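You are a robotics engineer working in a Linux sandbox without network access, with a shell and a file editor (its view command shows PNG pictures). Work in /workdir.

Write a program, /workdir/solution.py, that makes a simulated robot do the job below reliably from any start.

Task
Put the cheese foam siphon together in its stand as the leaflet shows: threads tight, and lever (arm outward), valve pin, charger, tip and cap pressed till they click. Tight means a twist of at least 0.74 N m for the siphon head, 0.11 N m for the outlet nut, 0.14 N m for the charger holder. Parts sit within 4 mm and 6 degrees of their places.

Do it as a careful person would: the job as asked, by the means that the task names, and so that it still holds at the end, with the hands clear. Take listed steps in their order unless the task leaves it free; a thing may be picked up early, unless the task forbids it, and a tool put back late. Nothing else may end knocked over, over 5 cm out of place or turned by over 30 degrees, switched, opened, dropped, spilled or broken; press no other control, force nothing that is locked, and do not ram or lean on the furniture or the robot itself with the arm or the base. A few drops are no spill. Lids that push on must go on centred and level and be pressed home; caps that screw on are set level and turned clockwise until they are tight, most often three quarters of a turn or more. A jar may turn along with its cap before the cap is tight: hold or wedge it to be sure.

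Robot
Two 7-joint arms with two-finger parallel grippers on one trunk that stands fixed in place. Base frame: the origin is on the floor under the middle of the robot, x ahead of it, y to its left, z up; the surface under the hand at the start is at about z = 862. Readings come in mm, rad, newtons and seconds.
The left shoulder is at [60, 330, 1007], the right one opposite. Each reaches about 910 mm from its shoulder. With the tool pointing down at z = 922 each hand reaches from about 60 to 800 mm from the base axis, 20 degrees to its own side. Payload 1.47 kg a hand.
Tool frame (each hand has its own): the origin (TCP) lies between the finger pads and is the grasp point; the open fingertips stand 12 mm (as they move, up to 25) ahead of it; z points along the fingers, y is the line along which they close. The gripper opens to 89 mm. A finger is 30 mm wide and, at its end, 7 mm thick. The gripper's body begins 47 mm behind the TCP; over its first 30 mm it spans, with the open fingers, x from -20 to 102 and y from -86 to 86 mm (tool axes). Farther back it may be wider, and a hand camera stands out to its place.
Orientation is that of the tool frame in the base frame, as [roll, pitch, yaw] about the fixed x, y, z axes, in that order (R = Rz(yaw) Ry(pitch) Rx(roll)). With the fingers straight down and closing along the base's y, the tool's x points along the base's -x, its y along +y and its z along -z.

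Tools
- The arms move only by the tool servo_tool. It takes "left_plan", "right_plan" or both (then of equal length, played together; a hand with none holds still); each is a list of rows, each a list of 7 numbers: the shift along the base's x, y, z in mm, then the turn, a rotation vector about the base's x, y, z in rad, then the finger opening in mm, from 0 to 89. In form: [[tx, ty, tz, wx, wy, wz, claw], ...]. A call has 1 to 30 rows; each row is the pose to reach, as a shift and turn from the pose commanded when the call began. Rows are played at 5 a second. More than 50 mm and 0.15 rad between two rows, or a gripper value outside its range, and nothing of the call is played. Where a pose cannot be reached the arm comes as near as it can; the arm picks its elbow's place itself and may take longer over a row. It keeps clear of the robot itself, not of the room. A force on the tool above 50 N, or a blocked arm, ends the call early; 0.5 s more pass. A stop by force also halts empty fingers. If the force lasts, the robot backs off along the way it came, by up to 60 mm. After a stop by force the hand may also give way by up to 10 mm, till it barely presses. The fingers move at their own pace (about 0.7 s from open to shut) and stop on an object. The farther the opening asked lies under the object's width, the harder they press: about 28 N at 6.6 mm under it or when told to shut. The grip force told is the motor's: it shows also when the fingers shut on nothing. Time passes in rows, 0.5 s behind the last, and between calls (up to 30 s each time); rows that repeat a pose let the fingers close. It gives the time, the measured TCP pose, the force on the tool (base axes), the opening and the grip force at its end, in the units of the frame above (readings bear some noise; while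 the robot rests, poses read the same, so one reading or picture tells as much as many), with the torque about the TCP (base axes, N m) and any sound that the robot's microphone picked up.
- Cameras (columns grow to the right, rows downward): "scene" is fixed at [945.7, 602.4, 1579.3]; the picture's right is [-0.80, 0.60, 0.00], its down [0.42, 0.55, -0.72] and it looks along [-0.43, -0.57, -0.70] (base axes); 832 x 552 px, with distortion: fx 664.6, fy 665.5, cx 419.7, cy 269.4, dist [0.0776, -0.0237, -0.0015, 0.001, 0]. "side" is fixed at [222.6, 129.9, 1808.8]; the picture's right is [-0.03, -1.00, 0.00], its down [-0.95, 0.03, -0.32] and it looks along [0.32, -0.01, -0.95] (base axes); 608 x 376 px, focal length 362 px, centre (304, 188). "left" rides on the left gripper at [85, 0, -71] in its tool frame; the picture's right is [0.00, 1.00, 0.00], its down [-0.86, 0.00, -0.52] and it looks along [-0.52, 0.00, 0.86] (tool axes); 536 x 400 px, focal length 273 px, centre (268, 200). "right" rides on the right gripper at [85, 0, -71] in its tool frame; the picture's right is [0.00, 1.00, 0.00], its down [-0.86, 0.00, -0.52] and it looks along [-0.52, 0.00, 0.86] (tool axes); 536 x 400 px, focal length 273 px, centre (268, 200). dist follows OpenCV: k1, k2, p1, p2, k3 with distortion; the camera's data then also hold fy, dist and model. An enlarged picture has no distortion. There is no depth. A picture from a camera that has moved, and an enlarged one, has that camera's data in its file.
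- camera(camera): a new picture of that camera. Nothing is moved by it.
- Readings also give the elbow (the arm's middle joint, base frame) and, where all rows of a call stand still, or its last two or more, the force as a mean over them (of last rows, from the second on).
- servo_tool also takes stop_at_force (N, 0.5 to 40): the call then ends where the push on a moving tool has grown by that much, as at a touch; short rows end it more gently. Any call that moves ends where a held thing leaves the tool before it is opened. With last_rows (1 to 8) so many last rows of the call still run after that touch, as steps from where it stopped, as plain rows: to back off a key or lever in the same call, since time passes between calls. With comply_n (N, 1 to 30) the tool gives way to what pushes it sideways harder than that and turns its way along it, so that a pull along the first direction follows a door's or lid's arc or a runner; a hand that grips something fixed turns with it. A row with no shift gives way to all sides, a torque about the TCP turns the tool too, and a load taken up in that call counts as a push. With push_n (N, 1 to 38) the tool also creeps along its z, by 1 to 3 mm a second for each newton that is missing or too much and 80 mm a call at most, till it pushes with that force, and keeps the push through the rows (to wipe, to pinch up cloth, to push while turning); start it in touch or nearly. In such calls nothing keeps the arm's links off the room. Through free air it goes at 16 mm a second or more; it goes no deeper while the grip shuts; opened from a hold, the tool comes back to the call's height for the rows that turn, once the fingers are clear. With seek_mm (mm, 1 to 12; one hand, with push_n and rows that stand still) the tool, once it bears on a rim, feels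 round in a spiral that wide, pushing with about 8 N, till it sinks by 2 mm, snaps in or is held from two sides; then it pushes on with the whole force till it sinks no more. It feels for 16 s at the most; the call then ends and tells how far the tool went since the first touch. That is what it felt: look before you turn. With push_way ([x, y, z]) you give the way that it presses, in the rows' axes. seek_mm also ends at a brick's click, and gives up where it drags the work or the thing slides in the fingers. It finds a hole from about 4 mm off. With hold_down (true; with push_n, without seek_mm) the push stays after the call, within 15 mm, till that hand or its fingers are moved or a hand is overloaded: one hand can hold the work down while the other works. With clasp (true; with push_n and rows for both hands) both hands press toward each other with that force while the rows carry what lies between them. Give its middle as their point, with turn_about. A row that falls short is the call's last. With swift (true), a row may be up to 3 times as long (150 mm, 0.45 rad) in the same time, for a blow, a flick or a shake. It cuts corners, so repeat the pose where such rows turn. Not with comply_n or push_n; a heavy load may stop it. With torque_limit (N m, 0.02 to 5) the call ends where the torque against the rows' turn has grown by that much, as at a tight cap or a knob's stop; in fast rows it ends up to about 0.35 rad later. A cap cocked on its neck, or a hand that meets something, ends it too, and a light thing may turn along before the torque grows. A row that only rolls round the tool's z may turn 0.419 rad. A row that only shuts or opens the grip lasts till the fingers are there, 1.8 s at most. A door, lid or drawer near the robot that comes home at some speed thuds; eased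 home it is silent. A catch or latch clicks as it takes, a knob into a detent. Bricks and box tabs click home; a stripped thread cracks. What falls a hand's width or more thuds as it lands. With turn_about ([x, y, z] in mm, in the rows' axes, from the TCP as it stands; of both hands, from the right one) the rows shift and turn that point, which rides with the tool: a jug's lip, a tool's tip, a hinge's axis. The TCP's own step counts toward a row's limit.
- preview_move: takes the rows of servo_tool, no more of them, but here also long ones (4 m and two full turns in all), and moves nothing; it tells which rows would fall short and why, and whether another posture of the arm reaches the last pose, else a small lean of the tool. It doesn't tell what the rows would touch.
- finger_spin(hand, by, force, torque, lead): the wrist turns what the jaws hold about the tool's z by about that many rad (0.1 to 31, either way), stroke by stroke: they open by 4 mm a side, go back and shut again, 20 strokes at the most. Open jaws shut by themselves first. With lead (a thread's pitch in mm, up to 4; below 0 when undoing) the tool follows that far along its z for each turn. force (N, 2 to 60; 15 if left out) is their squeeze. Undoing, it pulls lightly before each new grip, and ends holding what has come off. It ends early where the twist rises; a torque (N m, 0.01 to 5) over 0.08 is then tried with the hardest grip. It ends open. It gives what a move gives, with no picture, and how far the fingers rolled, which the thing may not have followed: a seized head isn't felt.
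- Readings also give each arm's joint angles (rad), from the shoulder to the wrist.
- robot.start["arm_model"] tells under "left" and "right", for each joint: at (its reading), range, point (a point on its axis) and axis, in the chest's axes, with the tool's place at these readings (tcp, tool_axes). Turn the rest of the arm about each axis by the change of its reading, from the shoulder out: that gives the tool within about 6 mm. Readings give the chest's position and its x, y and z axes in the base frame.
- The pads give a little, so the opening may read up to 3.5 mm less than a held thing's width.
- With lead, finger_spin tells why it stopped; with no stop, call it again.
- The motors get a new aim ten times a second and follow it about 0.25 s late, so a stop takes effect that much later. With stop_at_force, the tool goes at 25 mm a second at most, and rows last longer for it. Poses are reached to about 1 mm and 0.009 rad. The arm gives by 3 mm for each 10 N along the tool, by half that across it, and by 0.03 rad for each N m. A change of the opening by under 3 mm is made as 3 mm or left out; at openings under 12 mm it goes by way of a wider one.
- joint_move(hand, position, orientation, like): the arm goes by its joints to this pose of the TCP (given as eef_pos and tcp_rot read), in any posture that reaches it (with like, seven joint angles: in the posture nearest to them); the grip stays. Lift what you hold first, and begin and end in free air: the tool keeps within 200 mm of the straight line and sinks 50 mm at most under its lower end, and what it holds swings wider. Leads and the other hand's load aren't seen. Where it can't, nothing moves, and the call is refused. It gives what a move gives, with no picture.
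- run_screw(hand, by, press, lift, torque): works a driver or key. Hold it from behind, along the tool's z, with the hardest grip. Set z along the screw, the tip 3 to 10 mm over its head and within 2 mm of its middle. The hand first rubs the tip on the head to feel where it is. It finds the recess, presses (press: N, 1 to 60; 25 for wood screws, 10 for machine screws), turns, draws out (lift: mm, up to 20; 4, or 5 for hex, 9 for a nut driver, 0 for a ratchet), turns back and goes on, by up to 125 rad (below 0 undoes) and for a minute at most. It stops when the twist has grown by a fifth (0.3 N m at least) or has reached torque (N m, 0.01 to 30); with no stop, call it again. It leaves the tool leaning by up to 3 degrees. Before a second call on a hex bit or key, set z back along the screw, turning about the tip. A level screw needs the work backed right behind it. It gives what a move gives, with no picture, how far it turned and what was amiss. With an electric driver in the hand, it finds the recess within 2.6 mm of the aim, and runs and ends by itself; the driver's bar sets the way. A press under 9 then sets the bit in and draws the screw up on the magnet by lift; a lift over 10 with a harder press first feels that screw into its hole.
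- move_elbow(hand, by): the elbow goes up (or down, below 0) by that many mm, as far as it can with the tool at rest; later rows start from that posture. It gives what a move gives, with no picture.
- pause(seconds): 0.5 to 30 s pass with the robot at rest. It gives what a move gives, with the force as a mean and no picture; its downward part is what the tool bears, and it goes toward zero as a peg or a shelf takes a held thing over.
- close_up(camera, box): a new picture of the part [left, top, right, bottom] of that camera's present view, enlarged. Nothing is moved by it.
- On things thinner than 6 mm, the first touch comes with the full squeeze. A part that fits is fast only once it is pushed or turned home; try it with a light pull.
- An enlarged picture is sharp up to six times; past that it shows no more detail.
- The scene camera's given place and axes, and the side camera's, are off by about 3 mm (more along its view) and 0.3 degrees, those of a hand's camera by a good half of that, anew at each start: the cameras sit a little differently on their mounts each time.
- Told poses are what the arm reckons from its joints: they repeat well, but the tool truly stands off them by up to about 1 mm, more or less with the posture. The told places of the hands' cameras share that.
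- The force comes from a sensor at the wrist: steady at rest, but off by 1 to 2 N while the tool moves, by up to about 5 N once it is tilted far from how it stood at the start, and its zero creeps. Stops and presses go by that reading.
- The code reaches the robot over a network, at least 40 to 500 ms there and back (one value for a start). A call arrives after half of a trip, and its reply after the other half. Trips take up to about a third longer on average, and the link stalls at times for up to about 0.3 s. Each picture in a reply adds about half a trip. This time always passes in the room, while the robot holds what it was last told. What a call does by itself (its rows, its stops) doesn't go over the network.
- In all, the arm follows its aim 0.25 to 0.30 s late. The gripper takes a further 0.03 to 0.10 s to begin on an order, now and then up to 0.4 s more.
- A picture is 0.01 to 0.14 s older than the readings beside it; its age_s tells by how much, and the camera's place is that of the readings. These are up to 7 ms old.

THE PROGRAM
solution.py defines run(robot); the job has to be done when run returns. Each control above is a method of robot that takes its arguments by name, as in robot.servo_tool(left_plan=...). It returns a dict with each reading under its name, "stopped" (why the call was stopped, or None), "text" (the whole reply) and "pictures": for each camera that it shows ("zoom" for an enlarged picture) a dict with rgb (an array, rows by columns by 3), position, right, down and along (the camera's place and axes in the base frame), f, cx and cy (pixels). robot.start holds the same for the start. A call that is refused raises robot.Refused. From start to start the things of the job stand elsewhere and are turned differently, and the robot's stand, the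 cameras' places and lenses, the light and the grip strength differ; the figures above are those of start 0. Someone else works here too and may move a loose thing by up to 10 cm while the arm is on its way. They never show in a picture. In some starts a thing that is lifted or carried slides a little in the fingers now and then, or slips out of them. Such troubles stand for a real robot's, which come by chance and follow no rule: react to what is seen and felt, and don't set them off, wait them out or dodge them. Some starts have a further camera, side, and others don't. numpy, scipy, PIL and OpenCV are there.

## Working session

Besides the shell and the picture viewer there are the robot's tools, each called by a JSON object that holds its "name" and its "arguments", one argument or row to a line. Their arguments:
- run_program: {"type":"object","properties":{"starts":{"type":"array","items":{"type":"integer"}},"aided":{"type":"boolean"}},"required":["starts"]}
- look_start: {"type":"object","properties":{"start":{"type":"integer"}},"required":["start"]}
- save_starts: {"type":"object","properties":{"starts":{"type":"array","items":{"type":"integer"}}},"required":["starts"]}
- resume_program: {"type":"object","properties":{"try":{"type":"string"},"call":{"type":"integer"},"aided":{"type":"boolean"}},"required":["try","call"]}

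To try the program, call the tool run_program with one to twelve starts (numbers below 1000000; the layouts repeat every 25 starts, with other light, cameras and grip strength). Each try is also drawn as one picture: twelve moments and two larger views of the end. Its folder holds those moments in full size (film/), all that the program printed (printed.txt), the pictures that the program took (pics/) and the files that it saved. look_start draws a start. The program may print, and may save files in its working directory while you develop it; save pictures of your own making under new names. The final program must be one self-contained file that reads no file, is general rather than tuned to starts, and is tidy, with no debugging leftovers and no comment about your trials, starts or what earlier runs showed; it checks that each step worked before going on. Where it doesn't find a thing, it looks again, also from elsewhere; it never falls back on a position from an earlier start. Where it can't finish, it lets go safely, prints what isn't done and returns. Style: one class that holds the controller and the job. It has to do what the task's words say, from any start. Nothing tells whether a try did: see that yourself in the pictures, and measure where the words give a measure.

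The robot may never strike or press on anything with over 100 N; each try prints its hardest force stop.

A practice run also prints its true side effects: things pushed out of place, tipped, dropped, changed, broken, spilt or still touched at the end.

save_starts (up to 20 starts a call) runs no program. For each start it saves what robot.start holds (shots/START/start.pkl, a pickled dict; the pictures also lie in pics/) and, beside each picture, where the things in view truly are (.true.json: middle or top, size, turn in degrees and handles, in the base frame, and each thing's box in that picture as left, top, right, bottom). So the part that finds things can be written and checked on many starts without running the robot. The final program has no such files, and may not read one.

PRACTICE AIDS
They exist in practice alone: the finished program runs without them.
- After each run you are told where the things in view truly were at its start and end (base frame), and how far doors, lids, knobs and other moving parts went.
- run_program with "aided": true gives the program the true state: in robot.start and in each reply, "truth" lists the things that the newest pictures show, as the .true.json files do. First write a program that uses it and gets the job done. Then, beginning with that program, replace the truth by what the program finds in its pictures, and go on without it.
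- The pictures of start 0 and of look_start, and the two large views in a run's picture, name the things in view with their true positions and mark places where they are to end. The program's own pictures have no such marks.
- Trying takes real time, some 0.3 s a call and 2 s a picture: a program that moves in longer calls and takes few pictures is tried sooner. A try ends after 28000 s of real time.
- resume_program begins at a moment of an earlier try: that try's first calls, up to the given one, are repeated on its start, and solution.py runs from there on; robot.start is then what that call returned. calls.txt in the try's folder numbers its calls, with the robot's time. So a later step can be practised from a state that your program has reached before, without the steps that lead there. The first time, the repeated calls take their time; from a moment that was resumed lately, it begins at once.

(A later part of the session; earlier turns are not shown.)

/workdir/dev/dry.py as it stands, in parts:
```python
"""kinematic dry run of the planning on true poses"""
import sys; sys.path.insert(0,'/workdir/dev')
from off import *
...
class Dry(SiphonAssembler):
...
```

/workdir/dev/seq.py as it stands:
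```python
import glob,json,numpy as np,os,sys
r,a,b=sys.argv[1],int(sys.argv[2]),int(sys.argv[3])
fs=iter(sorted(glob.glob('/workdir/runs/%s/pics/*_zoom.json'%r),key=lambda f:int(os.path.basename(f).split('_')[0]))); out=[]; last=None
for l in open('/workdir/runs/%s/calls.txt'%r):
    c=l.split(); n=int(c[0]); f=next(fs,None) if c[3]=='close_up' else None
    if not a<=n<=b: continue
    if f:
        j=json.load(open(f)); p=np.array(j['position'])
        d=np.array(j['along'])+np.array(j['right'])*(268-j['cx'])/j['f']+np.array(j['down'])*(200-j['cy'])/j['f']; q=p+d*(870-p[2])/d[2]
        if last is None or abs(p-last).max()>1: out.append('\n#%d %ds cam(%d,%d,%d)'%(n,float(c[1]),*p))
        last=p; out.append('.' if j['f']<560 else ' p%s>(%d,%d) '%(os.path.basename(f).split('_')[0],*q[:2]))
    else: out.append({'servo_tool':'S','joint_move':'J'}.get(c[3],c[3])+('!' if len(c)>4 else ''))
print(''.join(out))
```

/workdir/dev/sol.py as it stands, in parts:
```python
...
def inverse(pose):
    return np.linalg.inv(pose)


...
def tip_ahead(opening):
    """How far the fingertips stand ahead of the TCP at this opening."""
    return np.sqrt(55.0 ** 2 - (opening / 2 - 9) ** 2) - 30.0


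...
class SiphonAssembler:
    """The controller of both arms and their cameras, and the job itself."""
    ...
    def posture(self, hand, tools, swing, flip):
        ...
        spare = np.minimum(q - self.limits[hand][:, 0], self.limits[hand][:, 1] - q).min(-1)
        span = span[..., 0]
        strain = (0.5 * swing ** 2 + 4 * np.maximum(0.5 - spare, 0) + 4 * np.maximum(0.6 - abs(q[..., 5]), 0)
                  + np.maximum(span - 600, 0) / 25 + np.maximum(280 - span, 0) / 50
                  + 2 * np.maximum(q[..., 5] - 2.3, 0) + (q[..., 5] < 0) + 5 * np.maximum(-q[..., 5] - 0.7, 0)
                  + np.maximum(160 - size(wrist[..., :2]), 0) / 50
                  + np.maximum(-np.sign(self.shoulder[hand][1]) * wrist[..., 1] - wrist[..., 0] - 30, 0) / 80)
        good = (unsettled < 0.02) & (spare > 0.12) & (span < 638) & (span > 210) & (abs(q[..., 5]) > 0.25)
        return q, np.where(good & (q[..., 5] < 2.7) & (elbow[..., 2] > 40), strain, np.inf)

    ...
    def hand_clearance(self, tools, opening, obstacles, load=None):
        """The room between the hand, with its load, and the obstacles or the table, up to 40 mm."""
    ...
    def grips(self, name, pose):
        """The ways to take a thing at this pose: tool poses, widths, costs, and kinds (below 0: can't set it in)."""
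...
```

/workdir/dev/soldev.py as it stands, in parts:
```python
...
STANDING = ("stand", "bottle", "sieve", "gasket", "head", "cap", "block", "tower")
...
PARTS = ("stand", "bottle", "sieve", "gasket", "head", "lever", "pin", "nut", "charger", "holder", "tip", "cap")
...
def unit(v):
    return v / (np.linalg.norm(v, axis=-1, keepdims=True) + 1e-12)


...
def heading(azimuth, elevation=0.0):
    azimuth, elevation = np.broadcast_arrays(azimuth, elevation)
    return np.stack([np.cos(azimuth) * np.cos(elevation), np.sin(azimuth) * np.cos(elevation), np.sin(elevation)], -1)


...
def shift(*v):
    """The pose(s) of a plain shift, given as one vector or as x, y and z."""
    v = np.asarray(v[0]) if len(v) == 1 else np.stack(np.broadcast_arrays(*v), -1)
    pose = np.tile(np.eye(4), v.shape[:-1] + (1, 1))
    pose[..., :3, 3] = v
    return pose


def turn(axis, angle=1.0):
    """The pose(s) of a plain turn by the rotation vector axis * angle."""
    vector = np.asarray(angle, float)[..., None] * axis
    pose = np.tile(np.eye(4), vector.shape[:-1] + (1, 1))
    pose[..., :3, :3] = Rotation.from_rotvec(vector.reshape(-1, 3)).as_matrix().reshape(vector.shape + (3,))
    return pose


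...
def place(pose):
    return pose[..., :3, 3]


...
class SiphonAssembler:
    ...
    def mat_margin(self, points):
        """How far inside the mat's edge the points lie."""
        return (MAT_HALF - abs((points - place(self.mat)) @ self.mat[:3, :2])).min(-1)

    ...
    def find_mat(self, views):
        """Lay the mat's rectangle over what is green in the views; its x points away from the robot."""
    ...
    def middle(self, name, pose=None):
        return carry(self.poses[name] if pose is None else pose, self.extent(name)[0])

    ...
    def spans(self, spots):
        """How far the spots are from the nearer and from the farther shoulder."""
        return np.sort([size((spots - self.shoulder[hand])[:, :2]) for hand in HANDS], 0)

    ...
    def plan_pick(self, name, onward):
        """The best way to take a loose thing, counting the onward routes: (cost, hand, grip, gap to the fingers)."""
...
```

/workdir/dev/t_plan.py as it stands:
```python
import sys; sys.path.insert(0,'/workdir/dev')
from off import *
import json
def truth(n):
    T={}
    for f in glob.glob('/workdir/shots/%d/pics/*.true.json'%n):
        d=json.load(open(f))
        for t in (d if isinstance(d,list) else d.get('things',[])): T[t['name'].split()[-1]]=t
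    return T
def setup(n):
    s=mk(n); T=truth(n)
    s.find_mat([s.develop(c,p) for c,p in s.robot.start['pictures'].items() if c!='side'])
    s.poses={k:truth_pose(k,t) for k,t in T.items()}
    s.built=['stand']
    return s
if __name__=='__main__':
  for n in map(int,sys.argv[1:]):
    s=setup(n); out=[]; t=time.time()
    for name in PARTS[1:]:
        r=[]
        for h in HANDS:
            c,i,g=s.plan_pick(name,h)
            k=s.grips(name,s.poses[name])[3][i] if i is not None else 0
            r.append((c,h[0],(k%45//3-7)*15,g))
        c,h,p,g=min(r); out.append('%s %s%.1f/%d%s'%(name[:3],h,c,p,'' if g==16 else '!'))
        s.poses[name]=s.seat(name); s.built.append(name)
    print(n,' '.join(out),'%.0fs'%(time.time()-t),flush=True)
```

```bash
cd /workdir; python3 dev/seq.py 056_start259 0 260 | tr '\n' ' ' | sed 's/  */ /g'; echo; cat src/5_find.py | sed -n '150,327p'
```

```text
JJJJ #5 11s cam(636,-74,1324).....J #11 18s cam(734,58,1242)....J #16 23s cam(515,-176,1242).... p024>(609,-74) p025>(549,-262) p027>(661,-200) #23 33s cam(734,59,1242) p028>(726,171) #24 35s cam(515,-176,1242) p030>(540,14) #25 36s cam(734,59,1242) p031>(800,10) p032>(614,88) #27 41s cam(515,-176,1242) p034>(509,-156) p035>(371,-194) p036>(371,-103) p037>(477,-47) #31 50s cam(734,59,1242) p039>(786,-104) #32 56s cam(515,-176,1242) p040>(451,-265) JJ #35 62s cam(636,-96,1093) p045>(603,-78) JJ #38 68s cam(605,57,1049) p049>(605,-84) JJJJ #43 78s cam(470,-82,1049) p055>(612,-81) JJJJ #48 89s cam(492,-11,1050) p063>(617,-82) JJJJJ #54 102s cam(650,-155,1078) p071>(604,-74) JJ #57 107s cam(487,-10,1049) p075>(610,-81) JJJJ #62 118s cam(569,-82,1093) p081>(609,-83) JJJ #66 125s cam(491,-10,1049) p086>(615,-81) SJJ #70 162s cam(539,-111,1016) p091>(477,-47) SSSSSJSSSSSJ #83 213s cam(590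,-162,1020).SSSSSSSSSSJ #95 238s cam(511,-82,1174) p121>(514,-77) SJ #98 245s cam(616,-82,1063).SSSSSJJS #107 261s cam(460,-76,1127).JJ #110 268s cam(484,86,990).JJ #113 274s cam(615,96,1059).SSSSSJJJJ #123 298s cam(575,28,1068).JJ #126 303s cam(397,-34,1067).JJSJJJ #133 317s cam(556,106,1022) p164>(537,14) SSSSSJJS #142 334s cam(552,10,1132) p174>(458,-200) JJJ #146 341s cam(431,68,1077) p178>(772,-522) JJJJJ #152 352s cam(642,30,1076) p185>(123,-408) SSSSSJJJ #161 369s cam(534,44,1136) p195>(488,-213) J #163 373s cam(627,-34,1135) p197>(384,-124) SJ #166 378s cam(807,6,1041) p200>(800,10) .... p205>(900,12) SJ #174 396s cam(734,52,1243)....SJ #180 404s cam(515,-177,1242).... #184 407s cam(734,52,1242) p219>(888,19) p220>(890,1) p221>(904,27) p222>(914,-2) J #189 413s cam(795,23,1174)....J #194 417s cam(542,-306,1182).... #198 421s cam(795,23,1175) p234>(895,0) p235>(911,0) p236>(893,26) J #202 426s cam(722,168,1182)....J #207 430s cam(395,-148,1182)....J #212 435s cam(697,-135,1181).... p252>(896,-4) p253>(898,25) p255>(913,0) p256>(884,16) J #221 444s cam(559,6,1182)....JJJ 
        """Whether a thing at this pose would lie partly inside another one."""
        own = self.balls_at(name, pose)[::3]
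        others = [self.balls_at(*thing) for thing in self.poses.items() if thing[0] not in (name, "leaflet")]
        return any(np.mean((size(own[:, None, :3] - balls[:, :3]) < balls[:, 3]).any(1)) > 0.2 for balls in others)

    def note(self, sighting, needed):
        """Keep the pose of a sighted thing if the sighting is worth that much; returns it if so."""
        if sighting["worth"] < needed:
            return None
        name = sighting["name"]
        pose = self.settled(name, self.right_way(sighting), place(sighting["view"]["pose"]))
        if self.clashes(name, pose):
            return None
        self.poses[name] = pose
        return sighting

    def close_look(self, camera, name, pose):
        return self.shoot(camera, self.middle(name, pose), self.extent(name)[1] + 12)

    def best_fit(self, view, name, poses):
        best = max((self.judge(view, name, pose) for pose in poses), key=WORTH)
        return max(best, self.judge(view, name, best["pose"]), key=WORTH)

    def right_way(self, sighting):
        """The sighted pose, or the one with the other end up if that accounts for more of the picture's edges."""
        name, pose = sighting["name"], sighting["pose"]
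        if name not in REVERSIBLE or abs(pose[2, 2]) < 0.9:
            return pose
        middle, up = self.extent(name)[0], axis(self.poses.get(name, np.eye(4)))
        turned = self.best_fit(sighting["view"], name,
                               pose @ shift(middle) @ turn(X, np.pi) @ shift(0, 0, (-6, 0, 6)) @ shift(-middle))
        return max(sighting, turned,
                   key=lambda fit: fit["length"] * (fit["score"] - 0.15) * (1 + 0.04 * up @ axis(fit["pose"])))["pose"]

    def find(self, name, views, tried=(), **where):
        """Search the views for a thing, but not at spots tried twice; returns the best sighting of it, enlarged."""
        leads = [(score, view["camera"], poses) for view in views
                 for score, poses in self.bunches(name, self.guesses(view, name, **where))
                 if sum(size(self.middle(name, poses[0]) - spot) < 20 for spot in tried) < 2]
        best = {"name": name, "worth": 0.0}
        for _, camera, poses in sorted(leads, key=lambda lead: -lead[0])[:6]:
            if best["worth"] < SURE:
                view = self.close_look(camera, name, poses[0])
                best = max(best, self.best_fit(view, name, poses[:12 if where.get("odd") else 5]), key=WORTH)
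        return best

    def look_again(self, hand, name, pose):
        """Fit a thing anew from where the hand is, there or (if it was known) near by; returns the sighting or None."""
        view = self.close_look(hand, name, pose)
        best = self.best_fit(view, name, [pose])
        best["worth"] = max(best["worth"], best["edges"] - 0.15)
        if best["worth"] < SURE and name in PARTS[1:]:
            guesses = self.guesses(view, name, (self.middle(name, pose), 14), odd=True)
            for _, poses in self.bunches(name, guesses)[:2]:
                best = max(best, self.best_fit(view, name, poses[:12]), key=WORTH)
        if best["worth"] >= LIKELY or name not in self.poses:
            return self.note(best, LIKELY)
        across = np.cross(self.middle(name, best["pose"]) - self.middle(name), axis(view["pose"]))
        stayed = size(across) < 4 and size(twist(pose, best["pose"])) < 0.2
        return (stayed and self.note(best, POSSIBLE)
                or self.note(self.find(name, [self.scan(hand)], near=(place(pose), 160)), LIKELY))

    def examine(self, name, pose):
        """Look from near at what may be the thing; tells whether it is."""
        point = self.middle(name, pose)
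        hand = min(self.free_hands(), key=lambda hand: size(self.shoulder[hand] - point))
        self.park(OTHER[hand])
        return self.overlook(hand, point, 200 + 1.5 * self.extent(name)[1]) and self.look_again(hand, name, pose)

    def free_hands(self):
        return [hand for hand in HANDS if not self.held[hand]]

    def survey(self, along, across, height):
        """Views of the mat by the free hands from these places."""
        views = []
        for hand in self.free_hands()[:2 if across else 1]:
            point = carry(self.mat, np.array([along, across * np.sign(self.shoulder[hand][1]), 0]))
            if not views and size((place(self.tool(OTHER[hand])) - point)[:2]) < 250:
                self.park(OTHER[hand])
            if self.overlook(hand, point, height):
                views.append(self.scan(hand))
        return views

    def track_down(self, name, views, usual, tried, thorough):
        """Look from near at what may be the thing, lying as usual or not, and keep what is most like it."""
        doubts = [usual]
        for odd, off_mat in ((False, True), (True, False), (True, True))[:2 + thorough]:
            if name in PARTS[1:] and max(map(WORTH, doubts)) < 1:
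                doubts.append(self.find(name, views, tried, odd=odd, off_mat=off_mat))

        def merit(sighting):
            return sighting["worth"] - 0.2 * (self.mat_margin(self.middle(name, sighting["pose"])) < -8)

        seen = []
        for doubt in sorted((doubt for doubt in doubts if doubt["worth"] > LIKELY / 2), key=merit, reverse=True):
            if max(map(merit, seen), default=0) < SURE:
                tried.append(self.middle(name, doubt["pose"]))
                seen += filter(None, [self.examine(name, doubt["pose"])])
                self.poses.pop(name, None)
        if seen:
            self.note(max(seen, key=merit), LIKELY)

    def hunt(self, names, ruled_out=()):
        """Look over the mat from one place after another till these things are found; tells whether they are."""
        for name in names:
            self.poses.pop(name, None)
        tried = {name: 2 * list(ruled_out) for name in names}
        for overlook in OVERLOOKS:
            views, usual = self.survey(*overlook), {}
            for name in names:
                if name not in self.poses:
                    usual[name] = self.find(name, views, tried[name])
                    self.note(usual[name], SURE if len(names) > 1 else np.inf)
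            for name in names:
                if name not in self.poses:
                    self.track_down(name, views, usual[name], tried[name], overlook != OVERLOOKS[0])
            if all(name in self.poses for name in names):
                return True
        return False

    def look_elsewhere(self, name):
        """See whether something else has been mistaken for a part that can't be taken; tells whether it has."""
        pose = self.poses[name]
        found = self.hunt([name], [self.middle(name)])
        self.poses.setdefault(name, pose)
        return found

    def locate(self, name):
        """Tells whether a thing's place is known, after looking for it if need be."""
        if name in self.lost and name not in self.poses:
            self.examine(name, self.lost[name])
        self.lost.pop(name, None)
        if name not in self.poses and not self.hunt([name]):
            return False
        if self.at_block(name):
            for thing in ("block", name):
                self.examine(thing, self.poses[thing])
        return True

    def at_block(self, name):
        """Whether a part lies on the drying block or so near that a finger hardly fits between."""
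        return name != "stand" and self.block_top(self.balls_at(name, self.poses[name])[:, :3], -20).any()

    def find_leaflet(self):
        """Find the leaflet behind the mat, so as to keep clear of it."""
        point = carry(self.mat, np.array([MAT_HALF[0] + 110, 0, 110]))
        aside, elevation, roll = grid((-0.3, -0.15, 0, 0.15, 0.3), (0.6, 0.75, 0.9), (0, np.pi))
        for hand in HANDS:
            tools = self.aim(hand, point, bearing(-axis(self.mat, 0)) + aside, elevation, 450, roll, 0.15 + 0 * roll)
            self.park(OTHER[hand])
            if (self.reach(hand, tools, 3 * abs(aside), room=20) is not None
                    and self.note(self.find("leaflet", [self.scan(hand)]), LIKELY)):
                return

    def calibrate(self, hand):
        """See the stand with the hand turned in several ways, to learn how the camera sits on its mount."""
        azimuth, elevation, roll = grid(circle(12), (0.9, 1.15, 1.4), circle(12))
        rows, values = [np.c_[np.eye(3) / 4, np.zeros((3, 3))], 2 * np.eye(6)[5:]], [np.zeros(3), [2 * MAT_Z]]
        tools = []
        for _ in range(4):
            choices = self.aim(hand, self.middle("stand"), azimuth, elevation, 215, roll, 0.12 + 0 * roll)
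            alike = sum((np.exp(np.sum(choices[:, :3, :3] * tool[:3, :3], (1, 2)) - 1) for tool in tools), 0 * roll)
            before = place(self.poses["stand"])
            sighting = (self.reach(hand, choices, alike, room=20) is not None
                        and self.look_again(hand, "stand", self.poses["stand"]))
            if not sighting:
                break
            if tools and size(place(self.poses["stand"]) - before) > 15:
                self.calibrate(hand)
                return
            tools.append(self.tool(hand))
            rows.append(np.c_[-tools[-1][:3, :3], np.eye(3)])
            values.append(place(sighting["pose"]))
        if tools:
            solution = np.linalg.lstsq(np.vstack(rows), np.concatenate(values), rcond=None)[0]
            self.mount_error[hand] = self.mount_error[hand] + solution[:3]
            self.poses["stand"] = shift(solution[3:])
```

View /workdir/runs/056_start259/film.png

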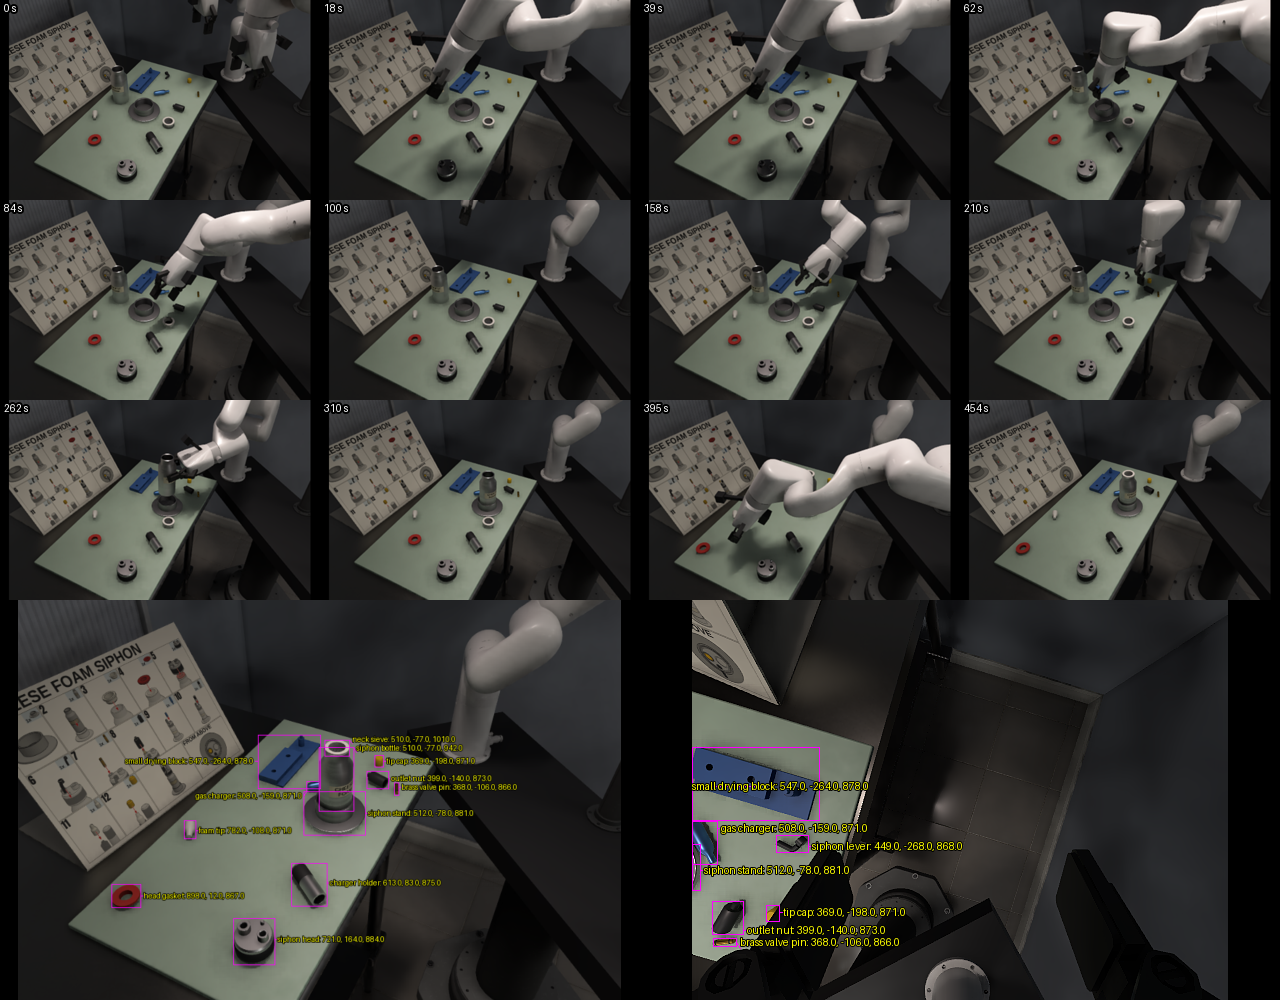

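```bash
cd /workdir; cat > dev/t_far.py <<'E'
import sys; sys.path.insert(0,'/workdir/dev')
from dry import *
s=Dry(9); s.find_mat(0); s.site=np.array([500,-100,862.]); sh=s.shoulder['left']; print(sh,s.shoulder['right'],place(s.mat))
way=unit(np.array([838,-318,0.])); s.mat=shift(750,50,862)
def ok(n,r,a):
    p=turn(Z,a)@shift(-place(s.T[n])*(1,1,0))@s.T[n]; m=s.middle(n,p); p=shift((sh+way*r-m)*(1,1,0))@p; s.poses={n:p}
    s.ways_down=lambda *a:(None,{}); s.effort=lambda *a,**k:0
    return np.isfinite(s.plan_pick(n,s.ways_down)[0])
for n in sys.argv[1:]:
    out=[]
    for a in ((0,) if n in STANDING else (0,.8,1.6,2.4)):
        lo,hi=700,960
        while hi-lo>5:
            m=(lo+hi)/2; lo,hi=(m,hi) if ok(n,m,a) else (lo,m)
        out.append(int(lo))
    print(n,out,flush=True)
E
cat src/*.py dev/hook.py > dev/soldev.py; export OMP_NUM_THREADS=1; (python3 dev/t_far.py stand bottle sieve gasket head cap lever pin > tmp/a.txt 2>&1 & python3 dev/t_far.py nut charger holder tip > tmp/b.txt 2>&1; wait); cat tmp/a.txt tmp/b.txt
cat > /tmp/q.py <<'E'
import sys; sys.path.insert(0,'/workdir/dev')
from dry import *
rng=np.random.default_rng(0); D={}
for n in range(25):
    s=Dry(n); s.find_mat(0)
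    for k in PARTS:
        m=s.middle(k,s.T[k]); p=m+rng.uniform(50,100,(400,1))*heading(rng.uniform(0,7,400)); p=p[s.mat_margin(p)>20]
        D.setdefault(k,[]).append((s.spans(m[None])[0][0],[np.mean(s.spans(p)[0]>r) if len(p) else 0 for r in (800,820,840,860,880,900)]))
for k,v in D.items(): print(k,'max start',int(max(a for a,b in v)),'share beyond 800..900',(100*np.mean([b for a,b in v],0)).round(1))
E
python3 /tmp/q.py
```

```text
[  60.   329.9 1007. ] [  60.  -330.1 1007. ] [616.97 -67.88 862.  ]
stand [890]
bottle [911]
sieve [890]
gasket [886]
head [886]
cap [890]
lever [862, 801, 882, 895]
pin [870, 850, 878, 870]
[  60.   329.9 1007. ] [  60.  -330.1 1007. ] [616.97 -67.88 862.  ]
nut [886, 882, 886, 886]
charger [890, 878, 882, 899]
holder [850, 899, 895, 882]
tip [886, 874, 882, 866]
stand max start 711 share beyond 800..900 [0. 0. 0. 0. 0. 0.]
bottle max start 822 share beyond 800..900 [5.8 3.8 2.3 0.7 0.  0. ]
sieve max start 778 share beyond 800..900 [1.7 0.9 0.3 0.1 0.  0. ]
gasket max start 804 share beyond 800..900 [3.5 2.1 1.4 0.6 0.2 0. ]
head max start 750 share beyond 800..900 [1.8 0.6 0.  0.  0.  0. ]
lever max start 803 share beyond 800..900 [0.9 0.7 0.4 0.  0.  0. ]
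pin max start 664 share beyond 800..900 [0. 0. 0. 0. 0. 0.]
nut max start 750 share beyond 800..900 [2.  0.5 0.  0.  0.  0. ]
charger max start 751 share beyond 800..900 [0. 0. 0. 0. 0. 0.]
holder max start 681 share beyond 800..900 [0. 0. 0. 0. 0. 0.]
tip max start 755 share beyond 800..900 [0.9 0.6 0.1 0.  0.  0. ]
cap max start 766 share beyond 800..900 [0.4 0.  0.  0.  0.  0. ]
```

```bash
cd /workdir; cat > /tmp/q.py <<'E'
import sys; sys.path.insert(0,'/workdir/dev')
from dry import *
import inspect,textwrap
s=Dry(9); s.find_mat(0); s.site=np.array([510,-77,862.]); s.poses={'gasket':shift(899,12,862)}
tools,w,c,k=s.grips('gasket',s.poses['gasket']); ok=np.isfinite(c); tools,c,k=tools[ok],c[ok],k[ok]
src=textwrap.dedent(inspect.getsource(SiphonAssembler.posture)).replace('return q, np.where','s.dbg=(span,unsettled,spare,q[...,5],elbow[...,2]); return q, np.where'); G=dict(globals()); exec(src,G)
G['posture'](s,'left',tools,0,1); span,uns,spare,q5,e=s.dbg
for i in np.argsort(span)[:10]:
    d=place(inverse(tools[i])@s.poses['gasket']@shift(8*Z))
    print('span %.1f uns %.3f spare %.2f q5 %.2f elbow %.0f cost %.1f kind %d lean %.0f'%(span[i],uns[i],spare[i],q5[i],e[i],c[i],k[i],np.degrees(np.arccos(-tools[i,2,2]))),d.round(1),'depth %.1f'%(tip_ahead(43)-d[2]),'clear',s.hand_clearance(tools[i][None],59,np.zeros((1,4))).round(1), 'x',tools[i,:3,0].round(2))
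E
python3 /tmp/q.py
```

```text
span 631.7 uns 0.000 spare -0.06 q5 0.51 elbow 51 cost 4.4 kind -86 lean 90 [12.5  0.  20.6] depth 3.0 clear [-94.5] x [-0.  0. -1.]
span 631.7 uns 0.000 spare -0.06 q5 0.51 elbow 51 cost 4.4 kind -30 lean 90 [-12.5   0.   20.6] depth 3.0 clear [-42.5] x [ 0. -0.  1.]
span 631.9 uns 0.000 spare 0.29 q5 0.55 elbow 49 cost 4.4 kind -86 lean 90 [12.5 -0.  20.6] depth 3.0 clear [-94.5] x [-0.  0. -1.]
span 631.9 uns 0.000 spare 0.24 q5 0.55 elbow 49 cost 4.4 kind -30 lean 90 [-12.5  -0.   20.6] depth 3.0 clear [-42.5] x [ 0. -0.  1.]
span 632.0 uns 0.000 spare -0.06 q5 0.52 elbow 49 cost 3.3 kind 87 lean 90 [ 9.   0.  20.6] depth 3.0 clear [-98.] x [-0.  0. -1.]
span 632.0 uns 0.000 spare -0.06 q5 0.52 elbow 49 cost 3.3 kind 29 lean 90 [-9.   0.  20.6] depth 3.0 clear [-46.] x [ 0. -0.  1.]
span 632.1 uns 0.000 spare 0.34 q5 0.56 elbow 48 cost 4.4 kind -86 lean 90 [12.5  0.  20.6] depth 3.0 clear [-94.5] x [-0.  0. -1.]
span 632.1 uns 0.000 spare 0.28 q5 0.56 elbow 48 cost 4.4 kind -30 lean 90 [-12.5  -0.   20.6] depth 3.0 clear [-42.5] x [ 0. -0.  1.]
span 632.2 uns 0.000 spare 0.23 q5 0.55 elbow 47 cost 3.3 kind 29 lean 90 [-9.  -0.  20.6] depth 3.0 clear [-46.] x [ 0. -0.  1.]
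span 632.2 uns 0.000 spare 0.29 q5 0.55 elbow 47 cost 3.3 kind 87 lean 90 [ 9.  -0.  20.6] depth 3.0 clear [-98.] x [-0.  0. -1.]
```

```bash
cd /workdir; cat > /tmp/q2.py <<'E'
exec(open('/tmp/q.py').read().split("G['posture']")[0])
clear=s.hand_clearance(tools,59,np.zeros((1,4))); keep=clear>-2.5; tools,c,k,clear=tools[keep],c[keep],k[keep],clear[keep]
for flip in (1,-1):
  for sw in (0,0.7):
    q,_=G['posture'](s,'left',tools,sw,flip); span,uns,spare,q5,e=s.dbg; print('flip',flip,'swing',sw)
    for i in np.argsort(span)[:4]:
        d=place(inverse(tools[i])@s.poses['gasket']@shift(8*Z))
        print('  span %.1f uns %.3f spare %.2f q5 %.2f elbow %.0f cost %.1f kind %d lean %.0f'%(span[i],uns[i],spare[i],q5[i],e[i],c[i],k[i],np.degrees(np.arccos(-tools[i,2,2]))),d.round(1),'clear %.1f'%clear[i],q[i].round(2))
E
python3 /tmp/q2.py
```

```text
flip 1 swing 0
  span 641.4 uns 0.740 spare 0.75 q5 0.08 elbow 24 cost 2.8 kind -40 lean 60 [-12.5  -0.   18.6] clear 10.4 [ 0.32  1.31 -0.    0.7   0.32  0.08 -0.32]
  span 641.7 uns 0.920 spare 0.75 q5 0.10 elbow 25 cost 3.6 kind -40 lean 60 [-12.5  -0.   20.6] clear 11.4 [ 0.31  1.31  0.    0.7   0.4   0.1  -0.39]
  span 642.7 uns 0.144 spare 0.73 q5 0.19 elbow 31 cost 3.4 kind 39 lean 60 [-9.  -0.  21.6] clear 8.9 [ 0.33  1.29  0.    0.68 -0.81  0.19  0.9 ]
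  span 643.3 uns 0.132 spare 0.71 q5 0.20 elbow 28 cost 2.4 kind 39 lean 60 [-9.   0.  20.2] clear 8.2 [ 0.34  1.3   0.    0.66 -0.8   0.2   0.89]
flip 1 swing 0.7
  span 636.4 uns 0.735 spare 0.70 q5 0.24 elbow 21 cost 3.4 kind 39 lean 60 [-9.  -0.  21.6] clear 8.9 [ 0.66  1.36 -0.71  0.79  1.71  0.24 -0.93]
  span 637.6 uns 0.700 spare 0.69 q5 0.24 elbow 19 cost 2.4 kind 39 lean 60 [-9.   0.  20.2] clear 8.2 [ 0.65  1.37 -0.71  0.77  1.68  0.24 -0.91]
  span 638.8 uns 0.649 spare 0.68 q5 0.24 elbow 18 cost 3.6 kind -40 lean 60 [-12.5  -0.   20.6] clear 11.4 [ 0.64  1.38 -0.71  0.75  1.62  0.24 -0.87]
  span 640.4 uns 0.039 spare 0.66 q5 0.15 elbow 12 cost 3.4 kind 39 lean 60 [-9.  -0.  21.6] clear 8.9 [ 0.67  1.4  -0.71  0.72  0.7   0.15  0.06]
flip -1 swing 0
  span 710.9 uns 0.000 spare -0.04 q5 -0.40 elbow 30 cost 3.4 kind 39 lean 60 [-9.  -0.  21.6] clear 8.9 [ 0.37  1.29 -0.    0.4   3.09 -0.4  -3.08]
  span 712.0 uns 0.000 spare -0.04 q5 -0.40 elbow 29 cost 2.4 kind 39 lean 60 [-9.   0.  20.2] clear 8.2 [ 0.37  1.3  -0.    0.4   3.09 -0.4  -3.08]
  span 713.7 uns 0.000 spare -0.04 q5 -0.40 elbow 31 cost 3.6 kind -40 lean 60 [-12.5  -0.   20.6] clear 11.4 [ 0.37  1.29 -0.    0.4   3.09 -0.4  -3.08]
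  span 715.3 uns 0.000 spare -0.04 q5 -0.40 elbow 30 cost 2.8 kind -40 lean 60 [-12.5  -0.   18.6] clear 10.4 [ 0.37  1.29 -0.    0.4   3.09 -0.4  -3.08]
flip -1 swing 0.7
  span 708.0 uns 0.000 spare 0.28 q5 -0.47 elbow 28 cost 3.4 kind 39 lean 60 [-9.  -0.  21.6] clear 8.9 [ 0.44  1.34 -0.72  0.4  -2.13 -0.47  2.77]
  span 709.1 uns 0.000 spare 0.28 q5 -0.47 elbow 28 cost 2.4 kind 39 lean 60 [-9.   0.  20.2] clear 8.2 [ 0.44  1.34 -0.72  0.4  -2.12 -0.47  2.77]
  span 710.9 uns 0.000 spare 0.28 q5 -0.48 elbow 29 cost 3.6 kind -40 lean 60 [-12.5  -0.   20.6] clear 11.4 [ 0.44  1.34 -0.72  0.4  -2.13 -0.48  2.78]
  span 712.5 uns 0.000 spare 0.28 q5 -0.47 elbow 28 cost 2.8 kind -40 lean 60 [-12.5  -0.   18.6] clear 10.4 [ 0.44  1.34 -0.72  0.4  -2.13 -0.47  2.78]
```

```bash
cd /workdir; python3 dev/seq.py 056_start261 60 330 | tr '\n' ' ' | sed 's/cam([-0-9,]*)//g; s/  */ /g'; ls runs/056_start261/film; cmp solution.py tmp/final_v7.py
```

```text
JJ #62 110s p075>(618,-54) JJ #65 115s p078>(632,-49) JJJJ #70 124s p085>(624,-54) JJJJ #75 133s p091>(622,-52) JJJJ #80 142s p097>(621,-51) JJ #83 148s p101>(633,-48) JJJJ #88 157s p107>(625,-48) JJJJJ #94 167s p114>(624,-44) SJJ #98 180s .SSSSSJJSSSSSJ #112 232s .SSSSSSSSSSJ #124 254s p149>(515,-86) SJ #127 259s .SSSSSJSSSSJJJJ #142 284s .JJ #145 288s .JJSJJ #151 297s p179>(516,-100) JJ #154 303s ....J #159 306s .... p192>(504,-205) p193>(500,-107) p194>(432,-226) #166 308s p195>(572,99) p196>(459,2) p197>(512,14) p198>(894,186) p199>(753,282) #171 310s p200>(314,-252) #172 310s p201>(859,221) . #174 311s p203>(420,-406) p204>(467,-220) p206>(518,-71) #177 321s p207>(579,108) JJ #180 324s p210>(587,104) JJJJ #185 332s p215>(505,-93) JJ #188 336s ....J #193 338s ..... #198 340s . #199 340s ... #202 341s .. #204 342s . #205 342s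 .. #207 343s . p239>(464,-216) .. #211 350s . #212 351s p243>(506,-192) . #214 357s p245>(776,-128) JJJ #218 362s p250>(518,-142) J #220 365s p252>(750,-219) JJ #223 370s ....J #228 374s .... #232 375s . #233 376s . #234 376s .. #236 376s . #237 377s ... #240 378s .....JJJ #248 391s p281>(467,-214) J #250 392s p283>(513,-232) .... p288>(524,-248) J #257 396s p291>(466,-217) SJ #260 401s .SSSSSJJJS #270 417s .JJJJ #275 425s .JJ #278 430s p313>(569,-184) SSSSSJJJ #287 450s .JJ #290 454s .JJSJJJ #297 467s p334>(448,40) SSSSSJJS #306 480s p343>(524,-212) JJ #309 485s p346>(124,-417) JJJJJJ #316 499s p354>(892,-407) SSSSSJJJJ #326 517s p365>(490,-222) JJ #329 521s p368>(383,-134) S 00_0s.png
01_36s.png
02_118s.png
03_166s.png
04_259s.png
05_357s.png
06_544s.png
07_746s.png
08_921s.png
09_1079s.png
10_1334s.png
11_1541s.png
```

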